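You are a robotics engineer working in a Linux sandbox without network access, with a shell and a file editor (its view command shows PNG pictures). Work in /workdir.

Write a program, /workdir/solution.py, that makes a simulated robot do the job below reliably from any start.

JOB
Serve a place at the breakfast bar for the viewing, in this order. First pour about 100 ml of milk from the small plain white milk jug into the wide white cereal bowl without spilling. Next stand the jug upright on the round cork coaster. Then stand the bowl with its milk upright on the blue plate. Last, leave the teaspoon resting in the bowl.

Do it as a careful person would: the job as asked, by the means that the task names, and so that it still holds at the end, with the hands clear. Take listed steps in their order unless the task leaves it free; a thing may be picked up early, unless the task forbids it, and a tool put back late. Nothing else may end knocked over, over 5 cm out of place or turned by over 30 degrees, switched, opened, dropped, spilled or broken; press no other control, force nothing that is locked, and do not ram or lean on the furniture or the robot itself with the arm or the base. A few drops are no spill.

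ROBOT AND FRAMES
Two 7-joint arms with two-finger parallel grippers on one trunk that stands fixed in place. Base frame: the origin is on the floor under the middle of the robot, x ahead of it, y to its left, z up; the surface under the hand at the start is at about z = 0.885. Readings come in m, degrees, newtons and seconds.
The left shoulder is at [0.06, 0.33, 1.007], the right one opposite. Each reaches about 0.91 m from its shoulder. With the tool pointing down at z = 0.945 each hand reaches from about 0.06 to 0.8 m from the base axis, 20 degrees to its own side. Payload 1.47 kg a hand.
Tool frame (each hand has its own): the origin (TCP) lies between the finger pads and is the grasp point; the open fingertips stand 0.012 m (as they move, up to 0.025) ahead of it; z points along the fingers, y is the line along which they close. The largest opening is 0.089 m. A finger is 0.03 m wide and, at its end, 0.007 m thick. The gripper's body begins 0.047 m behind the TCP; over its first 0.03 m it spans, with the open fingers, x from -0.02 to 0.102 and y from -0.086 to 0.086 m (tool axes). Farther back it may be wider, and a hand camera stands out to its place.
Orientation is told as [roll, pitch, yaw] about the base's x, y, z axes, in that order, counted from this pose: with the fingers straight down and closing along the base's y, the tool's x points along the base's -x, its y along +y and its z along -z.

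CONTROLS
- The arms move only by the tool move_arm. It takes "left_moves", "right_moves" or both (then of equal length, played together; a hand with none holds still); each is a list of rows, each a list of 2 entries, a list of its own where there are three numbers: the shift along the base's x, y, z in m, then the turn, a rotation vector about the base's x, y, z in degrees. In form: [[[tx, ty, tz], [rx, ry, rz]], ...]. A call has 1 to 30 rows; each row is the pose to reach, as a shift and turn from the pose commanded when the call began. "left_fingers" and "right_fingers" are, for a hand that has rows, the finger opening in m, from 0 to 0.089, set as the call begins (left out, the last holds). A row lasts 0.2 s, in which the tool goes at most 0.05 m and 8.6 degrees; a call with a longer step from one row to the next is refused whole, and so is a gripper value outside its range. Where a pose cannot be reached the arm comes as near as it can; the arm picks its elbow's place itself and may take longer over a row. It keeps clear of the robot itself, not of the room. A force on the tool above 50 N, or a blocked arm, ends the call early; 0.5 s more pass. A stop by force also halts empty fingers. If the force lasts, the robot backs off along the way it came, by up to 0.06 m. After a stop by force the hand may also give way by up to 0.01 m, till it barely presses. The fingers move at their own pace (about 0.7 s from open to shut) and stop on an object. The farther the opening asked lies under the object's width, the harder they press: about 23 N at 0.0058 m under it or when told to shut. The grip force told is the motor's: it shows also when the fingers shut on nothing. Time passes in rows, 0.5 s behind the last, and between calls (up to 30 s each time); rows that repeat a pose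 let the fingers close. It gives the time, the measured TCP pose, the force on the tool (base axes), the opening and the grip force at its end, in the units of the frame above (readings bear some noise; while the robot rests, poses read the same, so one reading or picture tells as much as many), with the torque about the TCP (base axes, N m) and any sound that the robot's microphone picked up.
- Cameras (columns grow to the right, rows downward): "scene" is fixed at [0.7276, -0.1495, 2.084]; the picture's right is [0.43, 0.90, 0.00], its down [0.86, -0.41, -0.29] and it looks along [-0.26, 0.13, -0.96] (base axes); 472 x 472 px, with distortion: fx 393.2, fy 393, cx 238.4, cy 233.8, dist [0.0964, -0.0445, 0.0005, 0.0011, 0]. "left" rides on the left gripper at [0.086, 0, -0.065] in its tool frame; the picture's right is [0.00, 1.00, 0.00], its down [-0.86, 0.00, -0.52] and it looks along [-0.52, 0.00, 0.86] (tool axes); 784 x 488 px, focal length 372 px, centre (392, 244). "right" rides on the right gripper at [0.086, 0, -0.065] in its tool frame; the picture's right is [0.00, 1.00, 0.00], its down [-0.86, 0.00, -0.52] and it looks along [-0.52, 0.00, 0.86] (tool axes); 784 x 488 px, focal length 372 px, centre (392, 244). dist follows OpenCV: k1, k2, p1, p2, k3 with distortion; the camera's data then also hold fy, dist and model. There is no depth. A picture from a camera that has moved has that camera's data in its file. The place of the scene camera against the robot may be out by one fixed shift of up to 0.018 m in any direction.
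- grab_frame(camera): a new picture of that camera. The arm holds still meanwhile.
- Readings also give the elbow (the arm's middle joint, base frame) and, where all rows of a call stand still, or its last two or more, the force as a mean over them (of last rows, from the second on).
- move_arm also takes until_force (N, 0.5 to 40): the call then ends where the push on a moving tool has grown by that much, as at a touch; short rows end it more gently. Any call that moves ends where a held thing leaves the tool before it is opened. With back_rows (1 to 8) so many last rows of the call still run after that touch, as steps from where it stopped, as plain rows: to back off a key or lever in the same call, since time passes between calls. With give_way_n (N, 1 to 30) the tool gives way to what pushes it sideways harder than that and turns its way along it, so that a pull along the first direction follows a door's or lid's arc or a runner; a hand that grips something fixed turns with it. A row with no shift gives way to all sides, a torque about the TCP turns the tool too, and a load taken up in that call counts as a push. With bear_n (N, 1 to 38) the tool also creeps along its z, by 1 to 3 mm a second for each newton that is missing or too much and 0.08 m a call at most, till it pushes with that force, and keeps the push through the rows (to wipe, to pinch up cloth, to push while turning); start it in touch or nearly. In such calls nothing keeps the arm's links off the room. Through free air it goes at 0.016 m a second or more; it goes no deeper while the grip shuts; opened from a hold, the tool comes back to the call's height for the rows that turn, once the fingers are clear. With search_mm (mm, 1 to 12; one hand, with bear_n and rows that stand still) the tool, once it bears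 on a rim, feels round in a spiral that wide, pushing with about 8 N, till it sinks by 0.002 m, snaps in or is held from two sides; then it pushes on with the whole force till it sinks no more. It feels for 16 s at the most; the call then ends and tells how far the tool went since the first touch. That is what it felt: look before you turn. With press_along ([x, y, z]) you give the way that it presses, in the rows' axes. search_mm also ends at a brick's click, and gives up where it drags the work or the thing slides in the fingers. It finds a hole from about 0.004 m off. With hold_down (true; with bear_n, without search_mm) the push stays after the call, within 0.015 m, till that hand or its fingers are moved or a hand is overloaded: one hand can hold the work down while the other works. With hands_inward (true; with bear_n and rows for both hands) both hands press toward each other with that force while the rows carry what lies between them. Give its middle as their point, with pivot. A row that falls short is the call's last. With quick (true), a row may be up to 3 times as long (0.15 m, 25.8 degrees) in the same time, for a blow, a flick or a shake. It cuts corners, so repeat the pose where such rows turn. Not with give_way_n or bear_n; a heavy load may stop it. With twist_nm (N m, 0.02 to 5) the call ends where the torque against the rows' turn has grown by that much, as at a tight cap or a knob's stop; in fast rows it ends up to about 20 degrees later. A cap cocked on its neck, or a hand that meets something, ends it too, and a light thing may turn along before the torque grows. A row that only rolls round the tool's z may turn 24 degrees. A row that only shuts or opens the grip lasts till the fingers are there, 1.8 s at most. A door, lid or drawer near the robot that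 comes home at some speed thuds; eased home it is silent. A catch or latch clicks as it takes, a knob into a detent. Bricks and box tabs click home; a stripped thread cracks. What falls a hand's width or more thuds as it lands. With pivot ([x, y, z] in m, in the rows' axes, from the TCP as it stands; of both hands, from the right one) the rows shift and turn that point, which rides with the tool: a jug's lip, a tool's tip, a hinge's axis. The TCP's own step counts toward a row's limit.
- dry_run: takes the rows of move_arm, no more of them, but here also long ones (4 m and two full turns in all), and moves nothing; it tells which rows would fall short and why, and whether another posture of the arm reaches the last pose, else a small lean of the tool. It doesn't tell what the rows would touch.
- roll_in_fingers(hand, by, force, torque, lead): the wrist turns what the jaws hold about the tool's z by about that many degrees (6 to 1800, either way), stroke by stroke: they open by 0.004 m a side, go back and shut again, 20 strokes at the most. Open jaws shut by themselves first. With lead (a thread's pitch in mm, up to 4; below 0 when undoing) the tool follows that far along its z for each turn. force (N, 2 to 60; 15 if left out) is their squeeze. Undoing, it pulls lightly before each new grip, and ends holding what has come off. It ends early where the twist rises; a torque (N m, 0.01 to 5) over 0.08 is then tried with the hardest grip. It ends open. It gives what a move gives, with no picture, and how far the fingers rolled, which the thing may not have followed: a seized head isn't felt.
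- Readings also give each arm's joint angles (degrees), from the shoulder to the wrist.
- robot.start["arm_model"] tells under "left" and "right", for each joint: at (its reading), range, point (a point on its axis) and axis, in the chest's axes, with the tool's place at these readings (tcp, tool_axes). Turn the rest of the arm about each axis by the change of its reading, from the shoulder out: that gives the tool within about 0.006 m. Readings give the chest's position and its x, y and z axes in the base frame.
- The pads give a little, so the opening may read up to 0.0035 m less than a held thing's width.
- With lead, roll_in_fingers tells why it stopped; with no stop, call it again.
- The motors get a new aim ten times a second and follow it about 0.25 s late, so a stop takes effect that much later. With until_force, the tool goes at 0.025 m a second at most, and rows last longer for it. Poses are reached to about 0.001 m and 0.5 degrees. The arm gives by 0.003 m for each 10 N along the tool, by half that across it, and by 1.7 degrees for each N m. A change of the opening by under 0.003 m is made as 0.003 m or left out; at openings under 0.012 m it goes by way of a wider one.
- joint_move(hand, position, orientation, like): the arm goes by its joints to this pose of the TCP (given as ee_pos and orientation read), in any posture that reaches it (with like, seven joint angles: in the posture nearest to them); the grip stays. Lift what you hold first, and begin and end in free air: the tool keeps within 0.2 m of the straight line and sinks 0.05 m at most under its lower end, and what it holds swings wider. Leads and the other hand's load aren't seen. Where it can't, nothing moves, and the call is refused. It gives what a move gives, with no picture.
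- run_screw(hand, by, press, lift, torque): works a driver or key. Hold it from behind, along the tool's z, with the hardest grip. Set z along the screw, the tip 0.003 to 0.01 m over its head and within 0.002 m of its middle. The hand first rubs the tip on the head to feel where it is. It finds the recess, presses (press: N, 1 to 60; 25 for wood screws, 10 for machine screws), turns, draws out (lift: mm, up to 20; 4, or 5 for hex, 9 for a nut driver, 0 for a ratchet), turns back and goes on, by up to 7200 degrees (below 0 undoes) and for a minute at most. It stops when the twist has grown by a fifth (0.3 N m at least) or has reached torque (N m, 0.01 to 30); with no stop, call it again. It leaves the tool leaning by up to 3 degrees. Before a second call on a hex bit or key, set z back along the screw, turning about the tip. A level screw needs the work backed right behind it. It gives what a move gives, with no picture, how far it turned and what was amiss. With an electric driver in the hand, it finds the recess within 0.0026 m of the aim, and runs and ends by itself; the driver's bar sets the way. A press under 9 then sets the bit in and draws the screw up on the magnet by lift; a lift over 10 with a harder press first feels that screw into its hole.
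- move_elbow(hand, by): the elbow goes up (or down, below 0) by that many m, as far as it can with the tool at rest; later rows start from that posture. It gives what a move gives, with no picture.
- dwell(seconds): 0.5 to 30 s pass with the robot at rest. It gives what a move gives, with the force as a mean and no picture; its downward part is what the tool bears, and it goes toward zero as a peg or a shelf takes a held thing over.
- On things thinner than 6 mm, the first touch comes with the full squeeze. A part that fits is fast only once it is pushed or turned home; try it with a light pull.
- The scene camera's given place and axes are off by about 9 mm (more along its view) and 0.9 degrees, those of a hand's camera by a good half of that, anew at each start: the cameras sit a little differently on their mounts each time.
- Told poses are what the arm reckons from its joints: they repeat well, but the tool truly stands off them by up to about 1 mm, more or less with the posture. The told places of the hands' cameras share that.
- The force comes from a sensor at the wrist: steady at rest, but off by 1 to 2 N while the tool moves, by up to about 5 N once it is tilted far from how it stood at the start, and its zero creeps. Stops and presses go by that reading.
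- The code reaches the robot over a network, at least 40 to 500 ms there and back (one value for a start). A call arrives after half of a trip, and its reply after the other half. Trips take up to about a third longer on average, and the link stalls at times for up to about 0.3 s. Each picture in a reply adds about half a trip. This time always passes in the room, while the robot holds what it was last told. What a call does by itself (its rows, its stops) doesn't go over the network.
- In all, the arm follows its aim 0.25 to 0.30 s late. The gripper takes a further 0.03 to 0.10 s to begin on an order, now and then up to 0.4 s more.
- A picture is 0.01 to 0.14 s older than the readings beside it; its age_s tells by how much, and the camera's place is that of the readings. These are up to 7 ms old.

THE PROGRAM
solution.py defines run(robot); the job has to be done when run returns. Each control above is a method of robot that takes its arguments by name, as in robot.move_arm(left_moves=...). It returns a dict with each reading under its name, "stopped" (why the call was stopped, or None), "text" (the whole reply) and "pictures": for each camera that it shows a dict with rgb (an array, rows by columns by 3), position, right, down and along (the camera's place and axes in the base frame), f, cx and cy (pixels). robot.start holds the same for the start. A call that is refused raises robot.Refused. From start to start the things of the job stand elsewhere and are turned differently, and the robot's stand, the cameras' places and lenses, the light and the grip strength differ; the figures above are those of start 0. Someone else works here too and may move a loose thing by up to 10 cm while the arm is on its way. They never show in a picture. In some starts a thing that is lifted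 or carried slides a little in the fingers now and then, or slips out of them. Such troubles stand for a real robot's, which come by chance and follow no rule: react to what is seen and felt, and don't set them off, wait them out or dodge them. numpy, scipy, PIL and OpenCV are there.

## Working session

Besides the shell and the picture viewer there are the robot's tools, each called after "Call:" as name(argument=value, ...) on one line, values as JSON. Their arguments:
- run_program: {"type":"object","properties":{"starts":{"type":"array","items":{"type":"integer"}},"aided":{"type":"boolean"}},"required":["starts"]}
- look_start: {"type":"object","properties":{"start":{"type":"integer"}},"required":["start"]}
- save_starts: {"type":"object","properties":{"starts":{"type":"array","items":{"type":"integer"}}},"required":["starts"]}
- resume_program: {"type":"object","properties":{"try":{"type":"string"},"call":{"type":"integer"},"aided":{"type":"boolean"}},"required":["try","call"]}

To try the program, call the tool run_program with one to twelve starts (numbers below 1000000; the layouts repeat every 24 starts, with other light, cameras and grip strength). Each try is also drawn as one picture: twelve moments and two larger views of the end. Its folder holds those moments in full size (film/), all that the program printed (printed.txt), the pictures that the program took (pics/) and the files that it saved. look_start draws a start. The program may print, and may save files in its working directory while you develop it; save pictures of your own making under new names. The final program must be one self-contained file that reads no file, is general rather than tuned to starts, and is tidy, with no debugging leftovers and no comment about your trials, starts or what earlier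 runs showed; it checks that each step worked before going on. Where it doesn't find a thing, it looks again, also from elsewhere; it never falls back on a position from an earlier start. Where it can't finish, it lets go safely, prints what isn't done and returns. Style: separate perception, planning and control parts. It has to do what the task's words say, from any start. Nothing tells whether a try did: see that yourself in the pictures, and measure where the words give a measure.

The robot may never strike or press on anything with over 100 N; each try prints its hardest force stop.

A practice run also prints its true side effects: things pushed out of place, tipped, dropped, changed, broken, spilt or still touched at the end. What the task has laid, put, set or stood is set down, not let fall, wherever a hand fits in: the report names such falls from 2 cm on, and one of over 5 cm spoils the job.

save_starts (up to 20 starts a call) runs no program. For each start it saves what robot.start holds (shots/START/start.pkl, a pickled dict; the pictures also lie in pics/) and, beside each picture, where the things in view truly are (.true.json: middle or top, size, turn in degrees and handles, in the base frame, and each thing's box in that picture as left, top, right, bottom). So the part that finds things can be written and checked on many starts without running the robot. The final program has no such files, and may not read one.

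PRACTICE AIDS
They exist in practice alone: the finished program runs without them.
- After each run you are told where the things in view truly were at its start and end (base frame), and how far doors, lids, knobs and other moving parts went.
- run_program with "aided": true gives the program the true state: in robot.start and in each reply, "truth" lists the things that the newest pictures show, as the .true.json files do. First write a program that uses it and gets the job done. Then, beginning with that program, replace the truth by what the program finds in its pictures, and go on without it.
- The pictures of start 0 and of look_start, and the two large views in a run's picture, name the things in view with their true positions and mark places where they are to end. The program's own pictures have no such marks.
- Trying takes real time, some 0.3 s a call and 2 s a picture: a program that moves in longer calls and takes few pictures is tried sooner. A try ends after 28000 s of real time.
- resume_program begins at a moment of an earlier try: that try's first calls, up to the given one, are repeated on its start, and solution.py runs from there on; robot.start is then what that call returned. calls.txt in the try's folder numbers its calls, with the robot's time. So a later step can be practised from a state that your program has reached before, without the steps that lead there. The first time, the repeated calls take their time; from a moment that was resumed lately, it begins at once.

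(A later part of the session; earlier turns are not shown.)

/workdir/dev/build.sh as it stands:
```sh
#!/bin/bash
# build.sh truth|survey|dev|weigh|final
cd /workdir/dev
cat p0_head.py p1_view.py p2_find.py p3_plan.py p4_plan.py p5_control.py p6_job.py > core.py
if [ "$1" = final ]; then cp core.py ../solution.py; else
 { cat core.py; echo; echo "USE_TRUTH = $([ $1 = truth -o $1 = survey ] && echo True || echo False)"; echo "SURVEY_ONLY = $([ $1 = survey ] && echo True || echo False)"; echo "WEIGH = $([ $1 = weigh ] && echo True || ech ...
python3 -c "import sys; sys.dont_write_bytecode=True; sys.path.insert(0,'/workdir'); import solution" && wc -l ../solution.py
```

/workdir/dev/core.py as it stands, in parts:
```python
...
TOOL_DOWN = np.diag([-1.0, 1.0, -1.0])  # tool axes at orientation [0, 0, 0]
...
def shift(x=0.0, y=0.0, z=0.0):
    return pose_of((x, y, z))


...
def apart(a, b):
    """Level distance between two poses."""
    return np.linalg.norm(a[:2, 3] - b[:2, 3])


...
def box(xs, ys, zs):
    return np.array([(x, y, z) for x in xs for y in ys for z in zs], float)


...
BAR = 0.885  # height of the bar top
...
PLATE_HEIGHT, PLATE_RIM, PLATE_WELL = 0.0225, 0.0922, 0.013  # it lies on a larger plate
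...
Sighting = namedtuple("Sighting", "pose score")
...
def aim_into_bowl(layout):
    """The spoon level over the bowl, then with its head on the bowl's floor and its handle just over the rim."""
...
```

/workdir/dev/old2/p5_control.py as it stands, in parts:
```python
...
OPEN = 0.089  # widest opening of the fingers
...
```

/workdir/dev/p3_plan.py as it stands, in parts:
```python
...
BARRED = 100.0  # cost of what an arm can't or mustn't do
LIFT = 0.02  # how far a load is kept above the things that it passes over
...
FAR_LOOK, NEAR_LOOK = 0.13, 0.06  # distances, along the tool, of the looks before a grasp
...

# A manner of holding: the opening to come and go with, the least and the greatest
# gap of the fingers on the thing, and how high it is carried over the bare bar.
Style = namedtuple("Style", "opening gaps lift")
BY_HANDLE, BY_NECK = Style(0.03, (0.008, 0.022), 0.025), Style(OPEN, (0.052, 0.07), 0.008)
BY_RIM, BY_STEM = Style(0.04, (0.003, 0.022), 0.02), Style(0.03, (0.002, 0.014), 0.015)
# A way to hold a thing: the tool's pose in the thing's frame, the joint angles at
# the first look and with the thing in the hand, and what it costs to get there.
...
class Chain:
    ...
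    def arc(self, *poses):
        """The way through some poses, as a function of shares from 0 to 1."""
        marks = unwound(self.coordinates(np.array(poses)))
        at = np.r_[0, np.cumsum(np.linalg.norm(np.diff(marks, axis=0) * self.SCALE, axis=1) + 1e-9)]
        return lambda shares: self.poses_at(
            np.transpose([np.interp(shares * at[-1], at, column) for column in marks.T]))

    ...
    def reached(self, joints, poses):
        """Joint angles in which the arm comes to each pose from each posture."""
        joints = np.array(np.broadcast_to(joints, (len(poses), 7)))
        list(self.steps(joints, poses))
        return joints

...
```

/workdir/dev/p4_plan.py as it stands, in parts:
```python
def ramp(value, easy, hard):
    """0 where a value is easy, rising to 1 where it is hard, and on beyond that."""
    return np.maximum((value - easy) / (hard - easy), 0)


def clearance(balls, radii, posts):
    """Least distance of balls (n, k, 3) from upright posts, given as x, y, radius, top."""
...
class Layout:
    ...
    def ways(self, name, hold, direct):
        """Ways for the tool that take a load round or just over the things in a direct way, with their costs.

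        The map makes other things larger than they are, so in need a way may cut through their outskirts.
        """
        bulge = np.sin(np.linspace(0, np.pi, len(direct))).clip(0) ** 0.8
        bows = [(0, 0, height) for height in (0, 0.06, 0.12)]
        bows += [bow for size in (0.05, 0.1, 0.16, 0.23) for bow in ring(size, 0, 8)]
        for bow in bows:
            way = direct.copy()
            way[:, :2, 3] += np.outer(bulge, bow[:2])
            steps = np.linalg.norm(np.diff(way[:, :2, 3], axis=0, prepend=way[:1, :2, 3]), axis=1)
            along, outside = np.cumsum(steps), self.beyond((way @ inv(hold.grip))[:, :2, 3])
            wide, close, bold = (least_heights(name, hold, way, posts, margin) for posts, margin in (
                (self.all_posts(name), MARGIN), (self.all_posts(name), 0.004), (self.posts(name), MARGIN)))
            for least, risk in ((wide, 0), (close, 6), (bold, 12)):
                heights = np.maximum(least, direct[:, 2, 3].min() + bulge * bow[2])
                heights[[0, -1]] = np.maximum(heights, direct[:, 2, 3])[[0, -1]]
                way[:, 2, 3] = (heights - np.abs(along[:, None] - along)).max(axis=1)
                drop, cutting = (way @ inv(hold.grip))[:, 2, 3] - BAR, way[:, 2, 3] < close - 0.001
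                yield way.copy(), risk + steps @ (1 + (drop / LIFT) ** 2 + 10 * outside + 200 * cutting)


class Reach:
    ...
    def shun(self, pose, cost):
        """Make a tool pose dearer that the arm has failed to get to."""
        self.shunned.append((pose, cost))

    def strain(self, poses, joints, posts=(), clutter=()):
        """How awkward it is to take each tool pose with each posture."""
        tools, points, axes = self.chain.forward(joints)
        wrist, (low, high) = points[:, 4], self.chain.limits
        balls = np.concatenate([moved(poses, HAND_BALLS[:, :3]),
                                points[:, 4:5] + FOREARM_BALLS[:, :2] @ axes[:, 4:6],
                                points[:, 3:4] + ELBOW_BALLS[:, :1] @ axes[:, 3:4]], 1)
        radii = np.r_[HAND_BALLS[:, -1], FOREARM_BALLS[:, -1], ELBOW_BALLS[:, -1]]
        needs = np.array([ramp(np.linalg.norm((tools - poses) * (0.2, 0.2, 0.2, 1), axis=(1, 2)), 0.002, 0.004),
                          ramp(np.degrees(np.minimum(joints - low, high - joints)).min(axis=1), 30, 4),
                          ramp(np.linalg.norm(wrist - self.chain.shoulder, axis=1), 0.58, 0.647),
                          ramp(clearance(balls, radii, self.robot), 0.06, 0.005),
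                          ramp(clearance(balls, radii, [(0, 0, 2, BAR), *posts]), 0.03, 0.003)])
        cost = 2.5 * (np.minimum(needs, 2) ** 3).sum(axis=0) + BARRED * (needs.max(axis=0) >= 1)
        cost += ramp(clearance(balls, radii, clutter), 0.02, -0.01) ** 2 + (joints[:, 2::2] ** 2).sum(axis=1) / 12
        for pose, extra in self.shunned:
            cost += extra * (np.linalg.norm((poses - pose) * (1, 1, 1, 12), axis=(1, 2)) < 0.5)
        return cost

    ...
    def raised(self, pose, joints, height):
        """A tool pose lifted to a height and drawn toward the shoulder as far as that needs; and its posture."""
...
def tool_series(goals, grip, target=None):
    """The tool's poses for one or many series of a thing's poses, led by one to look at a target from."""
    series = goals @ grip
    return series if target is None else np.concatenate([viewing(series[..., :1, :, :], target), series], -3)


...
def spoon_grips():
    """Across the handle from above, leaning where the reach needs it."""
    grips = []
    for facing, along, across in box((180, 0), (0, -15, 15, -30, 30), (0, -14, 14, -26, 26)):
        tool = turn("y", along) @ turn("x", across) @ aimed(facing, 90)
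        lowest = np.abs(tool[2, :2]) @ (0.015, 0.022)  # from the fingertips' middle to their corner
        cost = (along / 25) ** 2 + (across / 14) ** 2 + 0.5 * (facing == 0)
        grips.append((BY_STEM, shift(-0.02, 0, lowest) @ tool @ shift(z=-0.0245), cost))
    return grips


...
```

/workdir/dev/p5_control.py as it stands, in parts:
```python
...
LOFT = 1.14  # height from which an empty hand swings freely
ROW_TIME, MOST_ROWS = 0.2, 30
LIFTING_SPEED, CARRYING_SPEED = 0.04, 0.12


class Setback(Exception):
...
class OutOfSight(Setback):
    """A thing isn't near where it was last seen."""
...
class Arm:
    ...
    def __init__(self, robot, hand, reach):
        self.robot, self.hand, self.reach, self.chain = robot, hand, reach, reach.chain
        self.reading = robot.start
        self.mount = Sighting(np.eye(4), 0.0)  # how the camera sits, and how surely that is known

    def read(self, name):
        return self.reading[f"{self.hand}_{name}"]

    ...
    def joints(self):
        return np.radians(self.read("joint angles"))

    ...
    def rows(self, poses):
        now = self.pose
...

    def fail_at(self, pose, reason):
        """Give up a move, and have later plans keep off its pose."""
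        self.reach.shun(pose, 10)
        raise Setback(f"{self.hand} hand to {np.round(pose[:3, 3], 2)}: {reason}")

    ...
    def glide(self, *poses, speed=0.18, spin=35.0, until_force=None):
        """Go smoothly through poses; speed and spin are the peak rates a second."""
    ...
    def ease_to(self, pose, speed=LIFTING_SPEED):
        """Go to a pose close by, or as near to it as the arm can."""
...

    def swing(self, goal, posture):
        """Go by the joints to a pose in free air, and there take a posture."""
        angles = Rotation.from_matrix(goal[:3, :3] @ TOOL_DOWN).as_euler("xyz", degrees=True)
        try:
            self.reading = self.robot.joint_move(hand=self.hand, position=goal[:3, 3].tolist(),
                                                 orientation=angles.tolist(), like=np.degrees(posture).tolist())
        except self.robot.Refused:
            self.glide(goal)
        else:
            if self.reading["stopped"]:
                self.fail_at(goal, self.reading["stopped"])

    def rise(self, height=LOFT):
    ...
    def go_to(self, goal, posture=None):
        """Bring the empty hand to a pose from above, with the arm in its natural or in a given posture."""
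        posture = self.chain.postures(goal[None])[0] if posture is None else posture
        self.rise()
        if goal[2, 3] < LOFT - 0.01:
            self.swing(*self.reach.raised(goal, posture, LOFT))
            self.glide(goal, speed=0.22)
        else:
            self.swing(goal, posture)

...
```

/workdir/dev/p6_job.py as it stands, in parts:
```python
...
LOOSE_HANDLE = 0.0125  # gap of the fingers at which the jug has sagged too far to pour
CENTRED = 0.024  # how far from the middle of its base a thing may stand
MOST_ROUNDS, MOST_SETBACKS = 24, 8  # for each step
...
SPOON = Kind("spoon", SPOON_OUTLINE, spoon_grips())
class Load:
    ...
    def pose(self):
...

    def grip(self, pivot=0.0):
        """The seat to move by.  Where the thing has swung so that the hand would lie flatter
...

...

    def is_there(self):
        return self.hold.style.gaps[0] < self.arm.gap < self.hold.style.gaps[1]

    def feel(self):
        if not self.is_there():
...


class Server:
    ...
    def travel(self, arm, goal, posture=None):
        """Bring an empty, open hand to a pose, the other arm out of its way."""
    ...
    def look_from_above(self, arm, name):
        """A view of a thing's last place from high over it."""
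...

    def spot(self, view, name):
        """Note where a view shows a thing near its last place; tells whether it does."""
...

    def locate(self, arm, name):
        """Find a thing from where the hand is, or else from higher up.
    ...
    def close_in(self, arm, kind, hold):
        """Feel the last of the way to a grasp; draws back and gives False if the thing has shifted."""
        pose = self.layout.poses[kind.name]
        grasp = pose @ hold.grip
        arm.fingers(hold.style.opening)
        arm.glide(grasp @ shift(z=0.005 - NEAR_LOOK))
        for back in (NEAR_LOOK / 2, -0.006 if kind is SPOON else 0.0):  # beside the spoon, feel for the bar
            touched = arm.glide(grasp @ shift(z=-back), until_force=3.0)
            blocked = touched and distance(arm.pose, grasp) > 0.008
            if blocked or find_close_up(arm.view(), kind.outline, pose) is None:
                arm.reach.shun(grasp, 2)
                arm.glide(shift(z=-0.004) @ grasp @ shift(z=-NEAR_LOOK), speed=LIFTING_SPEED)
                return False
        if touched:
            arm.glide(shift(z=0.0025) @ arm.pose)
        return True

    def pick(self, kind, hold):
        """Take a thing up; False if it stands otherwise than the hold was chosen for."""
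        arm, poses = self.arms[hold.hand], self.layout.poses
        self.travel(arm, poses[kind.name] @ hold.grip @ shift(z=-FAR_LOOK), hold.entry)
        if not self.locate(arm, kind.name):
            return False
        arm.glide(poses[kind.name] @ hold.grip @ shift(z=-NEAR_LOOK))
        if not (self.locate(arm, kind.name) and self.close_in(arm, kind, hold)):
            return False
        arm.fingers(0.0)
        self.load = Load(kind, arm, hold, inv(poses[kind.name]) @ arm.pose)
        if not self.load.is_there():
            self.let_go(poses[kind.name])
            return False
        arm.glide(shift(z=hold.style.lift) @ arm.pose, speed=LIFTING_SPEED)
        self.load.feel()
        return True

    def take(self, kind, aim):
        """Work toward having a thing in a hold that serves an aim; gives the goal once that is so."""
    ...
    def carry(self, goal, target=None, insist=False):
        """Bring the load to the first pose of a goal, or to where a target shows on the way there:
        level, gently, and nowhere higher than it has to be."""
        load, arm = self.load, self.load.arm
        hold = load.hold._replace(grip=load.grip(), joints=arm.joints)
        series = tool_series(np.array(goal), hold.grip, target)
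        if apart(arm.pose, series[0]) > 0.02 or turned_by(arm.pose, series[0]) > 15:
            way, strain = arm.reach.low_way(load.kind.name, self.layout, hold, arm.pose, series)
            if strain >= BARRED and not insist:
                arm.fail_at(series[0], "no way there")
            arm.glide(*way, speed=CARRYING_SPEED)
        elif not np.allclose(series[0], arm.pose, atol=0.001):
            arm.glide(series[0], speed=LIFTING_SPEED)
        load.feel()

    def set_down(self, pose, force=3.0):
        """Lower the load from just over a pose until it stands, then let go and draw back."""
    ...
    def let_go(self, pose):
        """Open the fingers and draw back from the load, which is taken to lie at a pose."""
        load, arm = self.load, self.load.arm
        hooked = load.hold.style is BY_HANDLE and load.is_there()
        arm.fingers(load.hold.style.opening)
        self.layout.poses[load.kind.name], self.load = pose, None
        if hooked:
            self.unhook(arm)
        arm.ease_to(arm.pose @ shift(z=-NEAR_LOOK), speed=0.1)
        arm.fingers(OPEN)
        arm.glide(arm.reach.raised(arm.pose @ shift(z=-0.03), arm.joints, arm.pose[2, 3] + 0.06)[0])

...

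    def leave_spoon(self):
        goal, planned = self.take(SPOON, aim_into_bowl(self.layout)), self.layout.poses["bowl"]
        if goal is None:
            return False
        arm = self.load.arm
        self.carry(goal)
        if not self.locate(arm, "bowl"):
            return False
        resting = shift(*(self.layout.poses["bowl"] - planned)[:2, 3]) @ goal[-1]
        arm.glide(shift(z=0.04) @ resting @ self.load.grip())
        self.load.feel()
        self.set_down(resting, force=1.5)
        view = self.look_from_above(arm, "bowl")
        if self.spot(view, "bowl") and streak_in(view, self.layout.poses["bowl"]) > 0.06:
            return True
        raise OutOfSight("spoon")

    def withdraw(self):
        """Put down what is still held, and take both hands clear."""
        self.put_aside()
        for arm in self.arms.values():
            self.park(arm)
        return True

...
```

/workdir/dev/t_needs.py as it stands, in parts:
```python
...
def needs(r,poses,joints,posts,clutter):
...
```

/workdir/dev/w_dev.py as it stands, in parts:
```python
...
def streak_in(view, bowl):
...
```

```bash
cd /workdir/dev && python3 - <<'EOF'
import re
def sub(path, old, new, count=1):
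    s=open(path).read(); assert s.count(old)>=1, (path, old[:60]); open(path,'w').write(s.replace(old,new) if count==0 else s.replace(old,new,count))

# --- styles
sub('p3_plan.py','''# A manner of holding: the opening to come and go with, the least and the greatest
# gap of the fingers on the thing, and how high it is carried over the bare bar.
Style = namedtuple("Style", "opening gaps lift")
BY_HANDLE, BY_NECK = Style(0.03, (0.008, 0.022), 0.025), Style(OPEN, (0.052, 0.07), 0.008)
BY_RIM, BY_STEM = Style(0.04, (0.003, 0.022), 0.02), Style(0.03, (0.002, 0.014), 0.015)
''','''# A manner of holding: the opening to come and go with, the least and the greatest gap
# of the fingers in a sound grip, and how high the thing is carried over the bare bar.
Style = namedtuple("Style", "opening gaps lift")
BY_HANDLE, BY_NECK = Style(0.03, (0.013, 0.022), 0.025), Style(OPEN, (0.056, 0.07), 0.008)
BY_RIM, BY_STEM = Style(0.04, (0.006, 0.022), 0.02), Style(0.022, (0.005, 0.014), 0.015)
''')
# --- clutter barring
sub('p4_plan.py','''                          ramp(clearance(balls, radii, [(0, 0, 2, BAR), *posts]), 0.03, 0.003)])
        cost = 2.5 * (np.minimum(needs, 2) ** 3).sum(axis=0) + BARRED * (needs.max(axis=0) >= 1)
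        cost += ramp(clearance(balls, radii, clutter), 0.02, -0.01) ** 2 + (joints[:, 2::2] ** 2).sum(axis=1) / 12
''','''                          ramp(clearance(balls, radii, [(0, 0, 2, BAR), *posts]), 0.03, 0.003),
                          ramp(clearance(balls, radii, clutter), 0.04, -0.02)])
        cost = (2.5, 2.5, 2.5, 2.5, 2.5, 6) @ np.minimum(needs, 2) ** 3 + BARRED * (needs.max(axis=0) >= 1)
        cost += (joints[:, 2::2] ** 2).sum(axis=1) / 12
''')
sub('p4_plan.py','steps @ (1 + (drop / LIFT) ** 2 + 10 * outside + 200 * cutting)','steps @ (1 + (drop / hold.style.lift) ** 2 + 10 * outside + 200 * cutting)')
# --- spoon grips
sub('p4_plan.py','box((180, 0), (0, -15, 15, -30, 30), (0, -14, 14, -26, 26))','box((180, 0), (0, -15, 15, -30, 30, -42, 42), (0, -10, 10, -20, 20))')
sub('p4_plan.py','lowest = np.abs(tool[2, :2]) @ (0.015, 0.022)','lowest = np.abs(tool[2, :2]) @ (0.015, 0.018)')
sub('p4_plan.py','cost = (along / 25) ** 2 + (across / 14) ** 2 + 0.5 * (facing == 0)','cost = (along / 25) ** 2 + (across / 8) ** 2 + 0.5 * (facing == 0)')

# --- control
sub('p5_control.py','''LIFTING_SPEED, CARRYING_SPEED = 0.04, 0.12
''','''LIFTING_SPEED, CARRYING_SPEED = 0.04, 0.12
KNOCK = 8.0  # N that show that an empty hand has met something
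''')
sub('p5_control.py','''        self.mount = Sighting(np.eye(4), 0.0)  # how the camera sits, and how surely that is known
''','''        self.mount = Sighting(np.eye(4), 0.0)  # how the camera sits, and how surely that is known
        self.purpose = []  # the tool poses that its present moves lead up to
''')
sub('p5_control.py','''        """Give up a move, and have later plans keep off its pose."""
        self.reach.shun(pose, 10)
''','''        """Give up a move, and have later plans keep off its pose and its purpose."""
        for shunned in (pose, *self.purpose):
            self.reach.shun(shunned, 10)
''')
sub('p5_control.py','''    def swing(self, goal, posture):
        """Go by the joints to a pose in free air, and there take a posture."""
        angles = Rotation.from_matrix(goal[:3, :3] @ TOOL_DOWN).as_euler("xyz", degrees=True)
        try:
            self.reading = self.robot.joint_move(hand=self.hand, position=goal[:3, 3].tolist(),
                                                 orientation=angles.tolist(), like=np.degrees(posture).tolist())
        except self.robot.Refused:
            self.glide(goal)
        else:
            if self.reading["stopped"]:
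                self.fail_at(goal, self.reading["stopped"])
''','''    def grope_to(self, goal):
        """Go to a pose among things so slowly that the hand can stop at a touch."""
        start = self.pose
        if self.glide(goal, until_force=KNOCK):
            touched = self.pose
            self.ease_to(start)
            self.fail_at(touched, "something is in the way")

    def turn_joints(self, goal, posture):
        """Go by the joints to a pose and a posture; False if the robot finds no way."""
        angles = Rotation.from_matrix(goal[:3, :3] @ TOOL_DOWN).as_euler("xyz", degrees=True)
        try:
            self.reading = self.robot.joint_move(hand=self.hand, position=goal[:3, 3].tolist(),
                                                 orientation=angles.tolist(), like=np.degrees(posture).tolist())
        except self.robot.Refused:
            return False
        if self.reading["stopped"]:
            self.fail_at(goal, self.reading["stopped"])
        return True

    def swing(self, goal, posture):
        """Go to a pose in free air and there take a posture: at once, in two halves, or else by rows."""
        if not self.turn_joints(goal, posture):
            middle = self.chain.arc(self.pose, goal)(np.array([0.5]))
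            self.turn_joints(middle[0], self.chain.reached(posture, middle)[0])
            if not self.turn_joints(goal, posture):
                self.glide(goal)
''')
sub('p5_control.py','''            self.swing(*self.reach.raised(goal, posture, LOFT))
            self.glide(goal, speed=0.22)
''','''            self.swing(*self.reach.raised(goal, posture, LOFT))
            self.grope_to(goal)
''')

# --- job
sub('p6_job.py','''    def is_there(self):
        return self.hold.style.gaps[0] < self.arm.gap < self.hold.style.gaps[1]
''','''    def is_firm(self):
        return self.hold.style.gaps[0] < self.arm.gap < self.hold.style.gaps[1]

    def is_there(self):
        return self.arm.gap > self.hold.style.gaps[0] / 3
''')
sub('p6_job.py','''            arm.glide(shift(z=0.0025) @ arm.pose)''','''            arm.glide(shift(z=0.002) @ arm.pose)''')
sub('p6_job.py','''        arm, poses = self.arms[hold.hand], self.layout.poses
        self.travel(arm, poses[kind.name] @ hold.grip @ shift(z=-FAR_LOOK), hold.entry)
        if not self.locate(arm, kind.name):
            return False
        arm.glide(poses[kind.name] @ hold.grip @ shift(z=-NEAR_LOOK))
''','''        arm, poses = self.arms[hold.hand], self.layout.poses
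        arm.purpose = [poses[kind.name] @ hold.grip]
        self.travel(arm, arm.purpose[0] @ shift(z=-FAR_LOOK), hold.entry)
        if not self.locate(arm, kind.name):
            return False
        arm.grope_to(poses[kind.name] @ hold.grip @ shift(z=-NEAR_LOOK))
''')
sub('p6_job.py','''        if not self.load.is_there():
            self.let_go(poses[kind.name])
            return False
''','''        if not self.load.is_firm():
            arm.reach.shun(arm.pose, 2)
            self.let_go(poses[kind.name])
            return False
''')
sub('p6_job.py','''        series = tool_series(np.array(goal), hold.grip, target)
''','''        series = tool_series(np.array(goal), hold.grip, target)
        arm.purpose = series[-1:]
''')
sub('p6_job.py','''        self.layout.poses[load.kind.name], self.load = pose, None
''','''        self.layout.poses[load.kind.name], self.load, arm.purpose = pose, None, []
''')
sub('p6_job.py','''        view = self.look_from_above(arm, "bowl")
        if self.spot(view, "bowl") and streak_in(view, self.layout.poses["bowl"]) > 0.06:
            return True
        raise OutOfSight("spoon")
''','''        return self.shows_spoon_in_bowl(arm)
''')
sub('p6_job.py','''    def leave_spoon(self):
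''','''    def shows_spoon_in_bowl(self, arm):
        view = self.look_from_above(arm, "bowl")
        if self.spot(view, "bowl") and streak_in(view, self.layout.poses["bowl"]) > 0.06:
            return True
        raise OutOfSight("spoon")

    def leave_spoon(self):
''')
EOF
grep -n "purpose" p5_control.py p6_job.py
```

```text
p5_control.py:37:        self.purpose = []  # the tool poses that its present moves lead up to
p5_control.py:61:        """Give up a move, and have later plans keep off its pose and its purpose."""
p5_control.py:62:        for shunned in (pose, *self.purpose):
p6_job.py:185:        arm.purpose = [poses[kind.name] @ hold.grip]
p6_job.py:186:        self.travel(arm, arm.purpose[0] @ shift(z=-FAR_LOOK), hold.entry)
p6_job.py:228:        arm.purpose = series[-1:]
p6_job.py:283:        self.layout.poses[load.kind.name], self.load, arm.purpose = pose, None, []
```

```bash
cd /workdir/dev && python3 - <<'EOF'
s=open('p6_job.py').read()
a=s.index("    def shows_spoon_in_bowl"); b=s.index("    def withdraw")
s=s[:a]+'''    def confirm_spoon(self):
        """See that the spoon, which has left the hand over the bowl, lies in it."""
        poses = self.layout.poses
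        view = self.look_from_above(min(self.arms.values(), key=lambda arm: apart(arm.pose, poses["bowl"])), "bowl")
        if self.spot(view, "bowl") and streak_in(view, poses["bowl"]) > STREAK:
            return True
        raise OutOfSight("spoon")

    def leave_spoon(self):
        poses = self.layout.poses
        if not self.load and apart(poses["spoon"], poses["bowl"]) < PLATE_RIM + 0.02:
            return self.confirm_spoon()
        planned, goal = poses["bowl"], self.take(SPOON, aim_into_bowl(self.layout))
        if goal is not None:
            self.carry(goal)
            if self.locate(self.load.arm, "bowl"):
                resting = shift(*(poses["bowl"] - planned)[:2, 3]) @ goal[-1]
                self.load.arm.glide(shift(z=0.04) @ resting @ self.load.grip())
                self.load.feel()
                self.set_down(resting, force=1.5)
        return False

'''+s[b:]
s=s.replace('''CENTRED = 0.024''','''STREAK = 0.06  # least contrast of the spoon's handle in the bowl
CENTRED = 0.024''')
open('p6_job.py','w').write(s)
EOF
./build.sh dev && export OMP_NUM_THREADS=1 OPENBLAS_NUM_THREADS=1 && time python3 t_plan.py ../pics/plan.png 2>&1 | sort -n | cut -c1-230
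```

```text
2099 ../solution.py
0 l(p24,-90)c3.5[0.26 s2.0]  |CO l(p24,-90)c0.5[0.38 s0.5]  |B r(p70,-60)c0.3[0.45 s0.2]  |S l(p90,180)c0.7[0.48 s0.5]  5s
1 r(p24,90)c6.5[0.56 s1.7]  |CO r(p24,90)c2.3[0.13 s2.1]  |B r(p70,80)c0.3[0.45 s0.4]  |S l(p90,180)c1.5[0.50 s1.3]  4s
2 r(p24,90)c4.7[0.68 s2.0]  |CO r(p24,90)c1.4[0.27 s1.3]  |B r(p70,-60)c0.2[0.38 s0.2]  |S l(p90,180)c1.0[0.38 s0.7]  4s
3 l(p24,90)c7.2[0.54 s1.2]  |CO l(p24,90)c4.3[0.26 s2.2]  |B r(p70,-60)c0.2[0.31 s0.1]  |S l(p90,180)c1.2[0.56 s1.1]  5s
4 r(p43,160)c11.4stop(0.74,-0.16,-120)[0.20 s2.0] l(p24,90)c3.8[0.69 s1.7]  |CO l(p24,90)c1.3[0.42 s1.3]  |B l(p70,-120)c0.3[0.39 s0.2]  |S l(p75,180)c2.3[0.39 s1.7]  17s
5 l(p18,90)c3.8[0.64 s2.0]  |CO l(p18,90)c1.5[0.35 s1.4]  |B r(p70,-60)c0.3[0.31 s0.2]  |S l(p90,180)c1.0[0.49 s0.7]  3s
6 l(p33,140)c12.6stop(0.74,0.02,-105)[0.19 s0.6] l(p18,90)c4.4[0.51 s1.4]  |CO l(p18,90)c1.9[0.45 s1.8]  |B l(p70,-100)c0.3[0.40 s0.2]  |S l(p90,180)c1.2[0.50 s0.7]  16s
7 BOWL(0.64,-0.18) l(p18,-90)c4.6[0.41 s3.6]  |CO l(p18,-90)c0.6[0.10 s0.6]  |B r(p70,-40)c0.3[0.48 s0.4]  |S l(p75,0)c1.5[0.31 s0.5]  8s
8 l(p18,90)c2.8[0.64 s1.6]  |CO l(p18,90)c0.9[0.30 s0.8]  |B r(p70,80)c0.3[0.33 s0.2]  |S l(p90,180)c1.6[0.55 s1.2]  6s
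9 l(p43,0)c11.0stop(0.78,0.00,0)[0.50 s0.5] r(p24,90)c6.5[0.81 s1.8]  |CO r(p24,90)c2.9[0.52 s3.2]  |B r(p70,-80)c0.3[0.44 s0.2]  |S l(p90,180)c0.8[0.40 s0.5]  18s
10 r(p18,-90)c11.1stop(0.82,-0.14,90)[0.10 s0.7] r(p24,-90)c6.1[0.43 s2.0]  |CO r(p24,-90)c3.1[0.44 s2.9]  |B r(p70,-80)c0.3[0.43 s0.2]  |S l(p90,180)c0.8[0.30 s0.5]  18s
11 r(p43,-160)c12.3stop(0.78,-0.22,120)[0.02 s0.7] r(p12,-90)c6.5[0.94 s2.6]  |CO r(p12,-90)c1.4[0.38 s1.5]  |B r(p70,-100)c0.3[0.36 s0.2]  |S l(p90,180)c1.1[0.56 s1.0]  17s
12 BOWL(0.76,-0.30) r(p43,-20)c10.7stop(0.64,-0.18,120)[0.26 s0.7] r(p18,-90)c4.6[0.41 s2.2]  |CO r(p18,-90)c1.6[0.19 s1.4]  |B r(p70,-40)c0.3[0.49 s0.3]  |S l(p75,0)c1.5[0.36 s0.5]  40s
13 l(p43,0)c7.4stop(0.78,0.04,-45)[0.00 s0.3] l(p18,90)c3.2[0.62 s1.7]  |CO l(p18,90)c1.2[0.34 s1.1]  |B r(p70,-40)c0.3[0.36 s0.2]  |S l(p90,180)c0.6[0.41 s0.5]  18s
14 l(p43,0)c9.2stop(0.84,0.06,-15)[0.01 s0.3] r(p24,90)c5.0[0.85 s1.9]  |CO r(p24,90)c1.4[0.34 s1.3]  |B r(p70,40)c0.3[0.51 s0.2]  |S l(p90,180)c0.9[0.54 s0.7]  16s
15 l(p24,90)c6.5[0.50 s2.4]  |CO l(p24,90)c2.9[0.44 s1.3]  |B l(p70,-0)c0.4[0.45 s0.3]  |S l(p90,180)c1.2[0.43 s0.8]  7s
16 l(p43,180)c9.8stop(0.68,-0.04,-165)[0.18 s0.4] l(p24,90)c4.5[0.40 s2.0]  |CO l(p24,90)c1.5[0.34 s1.6]  |B l(p70,-120)c0.3[0.37 s0.2]  |S l(p75,0)c1.3[0.33 s0.4]  18s
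17 l(p18,90)c3.6[0.74 s1.9]  |CO l(p18,90)c1.2[0.56 s1.5]  |B l(p70,-120)c0.3[0.29 s0.2]  |S l(p90,180)c0.8[0.27 s0.6]  4s
18 l(p33,-20)c8.9stop(0.82,-0.04,15)[0.15 s0.8] l(p24,-90)c2.8[0.33 s0.9]  |CO l(p24,-90)c0.8[0.28 s0.6]  |B r(p70,60)c0.3[0.44 s0.2]  |S l(p90,180)c1.3[0.59 s1.1]  21s
19 r(p33,-20)c10.7stop(0.84,-0.14,75)[0.01 s0.3] r(p12,-90)c5.5[0.54 s1.8]  |CO r(p12,-90)c2.3[0.32 s2.2]  |B r(p70,-120)c0.4[0.46 s0.3]  |S l(p90,180)c1.2[0.54 s1.0]  18s
20 l(p43,140)c12.0stop(0.70,-0.06,-120)[0.19 s0.4] l(p18,90)c4.7[0.49 s1.6]  |CO l(p18,90)c3.0[0.20 s2.9]  |B r(p70,-80)c0.3[0.40 s0.2]  |S l(p90,180)c1.4[0.44 s0.5]  19s
21 l(p43,20)c11.7stop(0.54,-0.26,-15)[0.38 s1.8] r(p24,90)c2.9[0.46 s1.2]  |CO r(p24,90)c0.8[0.37 s0.8]  |B r(p70,-120)c0.4[0.46 s0.2]  |S l(p90,180)c0.8[0.52 s0.6]  19s
22 l(p24,90)c14.4[0.57 s1.4]  |CO l(p24,90)c9.5stop(0.56,-0.24,180)[0.26 s1.4] r(p24,-90)c3.8[0.16 s1.1]  |B r(p70,-80)c0.3[0.44 s0.2]  |S l(p75,0)c1.9[0.38 s0.6]  40s
23 r(p33,-140)c13.7stop(0.42,-0.16,30)[0.45 s1.0] r(p18,90)c2.6[0.07 s1.0]  |CO r(p18,90)c1.2[0.55 s1.0]  |B l(p70,-120)c0.3[0.44 s0.2]  |S l(p72,-146)c3.5[0.40 s1.4]  30s
real	3m7.378s
user	6m3.688s
sys	0m2.761s
```

Call:
run_program(starts=[81], aided=true)

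```text
start 81: the program ran to its end; ended at 423 s after 183 calls; force stops 0; side effects: none; picture: runs/034_start81/film.png
truly, at the start (base frame, m): milk jug middle [0.742, 0.047, 0.935], turned -180.0 degrees; cereal bowl middle [0.364, -0.442, 0.919], turned -31.0 degrees; coaster middle [0.857, -0.149, 0.888], turned -82.0 degrees; side plate middle [0.35, -0.035, 0.903], turned -90.0 degrees; teaspoon middle [0.387, 0.292, 0.892], turned 158.0 degrees; round place mat middle [0.35, 0.655, 0.887], turned -90.0 degrees; teacup middle [0.595, 0.41, 0.92], turned 110.0 degrees; tap lever middle [0.64, 0.545, 0.966], turned to 0.0 degrees (shut 0.0, open 50.0); washing-up liquid pump middle [0.588, 0.73, 1.043], slid to -0.0 (shut 0.0, open 0.013); teacup middle [0.595, 0.2, 0.92], turned -110.0 degrees; dinner plate middle [0.35, -0.035, 0.899], turned -90.0 degrees; teapot lid middle [0.71, 0.303, 0.992], turned -90.0 degrees; round place mat middle [0.35, -0.035, 0.886], turned -90.0 degrees; tea tray middle [0.66, 0.305, 0.893], turned -90.0 degrees; washing-up liquid bottle middle [0.575, 0.73, 0.946], turned -90.0 degrees
truly, at the end (base frame, m): milk jug middle [0.852, -0.133, 0.941], turned 92.0 degrees; cereal bowl middle [0.35, -0.035, 0.932], turned 28.0 degrees; coaster middle [0.857, -0.149, 0.888], turned -82.0 degrees; side plate middle [0.35, -0.035, 0.903], turned -90.0 degrees; teaspoon middle [0.375, -0.059, 0.947], turned 135.0 degrees
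truly, parts that move: tap lever turns from 0 (shut) to 50 (open) degrees: 0 at the start, 0 to 0 on the way, 0 at the end; washing-up liquid pump slides from 0 (shut) to 13 (open) mm: -0 at the start, -0 to -0 on the way, -0 at the end
Done, with about 96 ml of milk in the bowl
[L13stop] [h11stop] [L7] ml0/0.04 r126w51 ml13/0.72 gj14.7 r39w99 gj15.2 ml96/0.81 [h3] gj14.7 gb12.0 close-spoon@34:0.01 spoon@35:moved92 streak0.38
clock 422.5 calls 183 pics 41 cpu 66
```

Call:
run_program(starts=[83,71,84,85,86,87], aided=true)

```text
start 83: the program ran to its end; ended at 359 s after 176 calls; force stops 0; side effects: none; picture: runs/035_start83/film.png
truly, at the start (base frame, m): milk jug middle [0.819, -0.227, 0.935], turned 11.0 degrees; cereal bowl middle [0.304, -0.471, 0.919], turned -113.0 degrees; coaster middle [0.657, -0.291, 0.888], turned -115.0 degrees; side plate middle [0.35, -0.135, 0.903], turned -90.0 degrees; teaspoon middle [0.307, 0.294, 0.892], turned 108.0 degrees; dinner plate middle [0.35, -0.135, 0.899], turned -90.0 degrees; round place mat middle [0.35, -0.135, 0.886], turned -90.0 degrees; teacup middle [0.595, 0.1, 0.92], turned -110.0 degrees
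truly, at the end (base frame, m): milk jug middle [0.677, -0.295, 0.941], turned -1.0 degrees; cereal bowl middle [0.351, -0.134, 0.932], turned -51.0 degrees; coaster middle [0.657, -0.291, 0.888], turned -115.0 degrees; side plate middle [0.35, -0.135, 0.903], turned -90.0 degrees; teaspoon middle [0.37, -0.167, 0.947], turned 120.0 degrees
truly, parts that move: tap lever turns from 0 (shut) to 50 (open) degrees: 0 at the start, 0 to 0 on the way, 0 at the end
Done, with about 100 ml of milk in the bowl
[R13stop] gj61.5 held@9:turn9 [h9stop] [R6] gj15.5 [h3] ml0/0.07 gj14.5 slid [h3] ml0/0.05 r124w50 ml10/0.70 gj14.0 r34w108 [h3] ml100/0.80 [h1] gj13.5 gb11.5 streak0.38
clock 358.5 calls 176 pics 42 cpu 55

start 71: the program ran to its end; ended at 413 s after 227 calls; force stops 0; side effects: none; picture: runs/035_start71/film.png
truly, at the start (base frame, m): milk jug middle [0.875, -0.189, 0.935], turned -70.0 degrees; cereal bowl middle [0.291, -0.057, 0.919], turned -46.0 degrees; coaster middle [0.711, -0.427, 0.888], turned 59.0 degrees; side plate middle [0.647, 0.152, 0.903], turned -135.0 degrees; teaspoon middle [0.771, 0.473, 0.892], turned 148.0 degrees
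truly, at the end (base frame, m): milk jug middle [0.712, -0.444, 0.941], turned -77.0 degrees; cereal bowl middle [0.648, 0.151, 0.932], turned 15.0 degrees; coaster middle [0.711, -0.427, 0.888], turned 59.0 degrees; side plate middle [0.647, 0.152, 0.903], turned -135.0 degrees; teaspoon middle [0.679, 0.135, 0.947], turned 153.0 degrees
Setback: stopped in row 7 (left hand): the held thing left the tool; the commanded pose is now the measured one
Done, with about 98 ml of milk in the bowl
[R14stop] held@10:turn10 [h9stop] [R6] [R7] ml0/0.10 gj14.7 slid [h4] ml0/0.04 r124w17 [h4] ml13/0.74 r35w125 [h3] ml98/0.80 [h2] gj11.9 [h1] [h1] close-bowl@41:0.50 spoon@49:moved41 streak0.61
clock 412.5 calls 227 pics 55 cpu 67

start 84: the program ran to its end; ended at 950 s after 441 calls; force stops 0; side effects: none; picture: runs/035_start84/film.png
truly, at the start (base frame, m): milk jug middle [0.708, -0.124, 0.935], turned -116.0 degrees; cereal bowl middle [0.374, -0.151, 0.919], turned 52.0 degrees; coaster middle [0.782, -0.435, 0.888], turned -139.0 degrees; side plate middle [0.576, 0.081, 0.903], turned -135.0 degrees; teaspoon middle [0.731, 0.365, 0.892], turned -27.0 degrees; dinner plate middle [0.576, 0.081, 0.899], turned -135.0 degrees; round place mat middle [0.576, 0.081, 0.886], turned -135.0 degrees
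truly, at the end (base frame, m): milk jug middle [0.773, -0.416, 0.941], turned 112.0 degrees; cereal bowl middle [0.576, 0.08, 0.932], turned 32.0 degrees; coaster middle [0.782, -0.435, 0.888], turned -139.0 degrees; side plate middle [0.576, 0.081, 0.903], turned -135.0 degrees; teaspoon middle [0.686, 0.213, 0.893], turned 4.0 degrees
Setback: stopped in row 11 (left hand): the held thing left the tool; the commanded pose is now the measured one
Setback: the spoon isn't where it should be
Setback: can't find the spoon
Setback: the spoon isn't where it should be
Setback: the spoon isn't where it should be
Setback: the spoon isn't where it should be
Not done: leave the spoon in the bowl
[bowl] close-bowl@8:0.44 gb11.7 [R10stop] [R4] [h4] ml0/0.15 r125w6 ml13/0.66 gj14.3 r38w88 [h2] ml104/0.79 [h1] spoon@42:miss0.43 close-spoon@47:0.43 spoon@48:miss0.36 spoon@50:miss0.31 spoon@52:miss0.36 spoon@54:miss0.37 spoon@56:miss0.36 spoon@58:miss0.32 spoon@60:miss0.33 spoon@62:miss0.33 spoon@64:miss0.32 spoon@66:miss0.35 spoon@68:miss0.31 spoon@69:miss0.43 spoon@85:miss0.34 spoon@87:miss0.35 spoon@88:miss0.42 spoon@98:miss0.34 spoon@99:miss0.43 spoon@104:miss0.32 spoon@105:miss0.41 spoon@110:miss0.35 spoon@112:miss0.33 spoon@114:miss0.32 spoon@116:miss0.31 spoon@118:miss0.34
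clock 949.8 calls 441 pics 119 cpu 217

start 85: the program ran to its end; ended at 355 s after 180 calls; force stops 0; side effects: none; picture: runs/035_start85/film.png
truly, at the start (base frame, m): milk jug middle [0.759, 0.05, 0.935], turned 161.0 degrees; cereal bowl middle [0.505, -0.202, 0.919], turned -145.0 degrees; coaster middle [0.848, -0.086, 0.888], turned -89.0 degrees; side plate middle [0.4, 0.115, 0.903], turned -90.0 degrees; teaspoon middle [0.332, 0.421, 0.892], turned -176.0 degrees; dinner plate middle [0.4, 0.115, 0.899], turned -90.0 degrees; round place mat middle [0.4, 0.115, 0.886], turned -90.0 degrees
truly, at the end (base frame, m): milk jug middle [0.849, -0.071, 0.941], turned 104.0 degrees; cereal bowl middle [0.401, 0.115, 0.932], turned -99.0 degrees; coaster middle [0.848, -0.086, 0.888], turned -89.0 degrees; side plate middle [0.4, 0.115, 0.903], turned -90.0 degrees; teaspoon middle [0.431, 0.102, 0.947], turned 177.0 degrees
Done, with about 92 ml of milk in the bowl
[L7stop] [L3] ml0/0.09 r125w36 ml0/0.10 r61w68 ml64/0.78 r24w47 ml92/0.82 [h1] spoon@33:moved87 streak0.18
clock 354.6 calls 180 pics 39 cpu 46

start 86: the program ran to its end; ended at 360 s after 178 calls; force stops 0; side effects: none; picture: runs/035_start86/film.png
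truly, at the start (base frame, m): milk jug middle [0.828, 0.071, 0.935], turned -179.0 degrees; cereal bowl middle [0.647, -0.409, 0.919], turned -103.0 degrees; coaster middle [0.764, -0.068, 0.888], turned -19.0 degrees; side plate middle [0.45, 0.015, 0.903], turned -90.0 degrees; teaspoon middle [0.362, 0.427, 0.892], turned 133.0 degrees; round place mat middle [0.45, 0.705, 0.887], turned -90.0 degrees; teacup middle [0.695, 0.46, 0.92], turned 110.0 degrees; tap lever middle [0.74, 0.594, 0.966], turned to 0.0 degrees (shut 0.0, open 50.0); washing-up liquid pump middle [0.688, 0.78, 1.043], slid to -0.0 (shut 0.0, open 0.013); washing-up liquid bottle middle [0.675, 0.78, 0.946], turned -90.0 degrees; dinner plate middle [0.45, 0.015, 0.899], turned -90.0 degrees; round place mat middle [0.45, 0.015, 0.886], turned -90.0 degrees
truly, at the end (base frame, m): milk jug middle [0.751, -0.058, 0.941], turned 150.0 degrees; cereal bowl middle [0.449, 0.015, 0.932], turned -43.0 degrees; coaster middle [0.764, -0.068, 0.888], turned -19.0 degrees; side plate middle [0.45, 0.015, 0.903], turned -90.0 degrees; teaspoon middle [0.475, -0.009, 0.947], turned 135.0 degrees
truly, parts that move: tap lever turns from 0 (shut) to 50 (open) degrees: 0 at the start, 0 to 0 on the way, 0 at the end; washing-up liquid pump slides from 0 (shut) to 13 (open) mm: -0 at the start, -0 to -0 on the way, -0 at the end
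Done, with about 98 ml of milk in the bowl
[L10stop] [R5] gj16.7 [h2] ml0/0.13 r125w0 ml0/0.12 r36w86 ml84/0.79 r21w2 ml98/0.81 [h1] streak0.45
clock 359.9 calls 178 pics 39 cpu 46

start 87: the program ran to its end; ended at 291 s after 142 calls; force stops 0; side effects: none; picture: runs/035_start87/film.png
truly, at the start (base frame, m): milk jug middle [0.604, 0.252, 0.935], turned 17.0 degrees; cereal bowl middle [0.383, -0.05, 0.919], turned 173.0 degrees; coaster middle [0.831, -0.007, 0.888], turned -39.0 degrees; side plate middle [0.35, 0.365, 0.903], turned -90.0 degrees; teaspoon middle [0.413, 0.776, 0.892], turned -9.0 degrees; dinner plate middle [0.35, 0.365, 0.899], turned -90.0 degrees; round place mat middle [0.35, 0.365, 0.886], turned -90.0 degrees
truly, at the end (base frame, m): milk jug middle [0.836, 0.011, 0.941], turned 80.0 degrees; cereal bowl middle [0.349, 0.366, 0.932], turned -111.0 degrees; coaster middle [0.831, -0.007, 0.888], turned -39.0 degrees; side plate middle [0.35, 0.365, 0.903], turned -90.0 degrees; teaspoon middle [0.349, 0.399, 0.946], turned -91.0 degrees
Done, with about 92 ml of milk in the bowl
[L6] ml0/0.02 slid [h3] ml0/0.01 r125w14 ml0/0.10 r38w50 ml92/0.72 [h2] streak0.28
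clock 290.8 calls 142 pics 32 cpu 30
```

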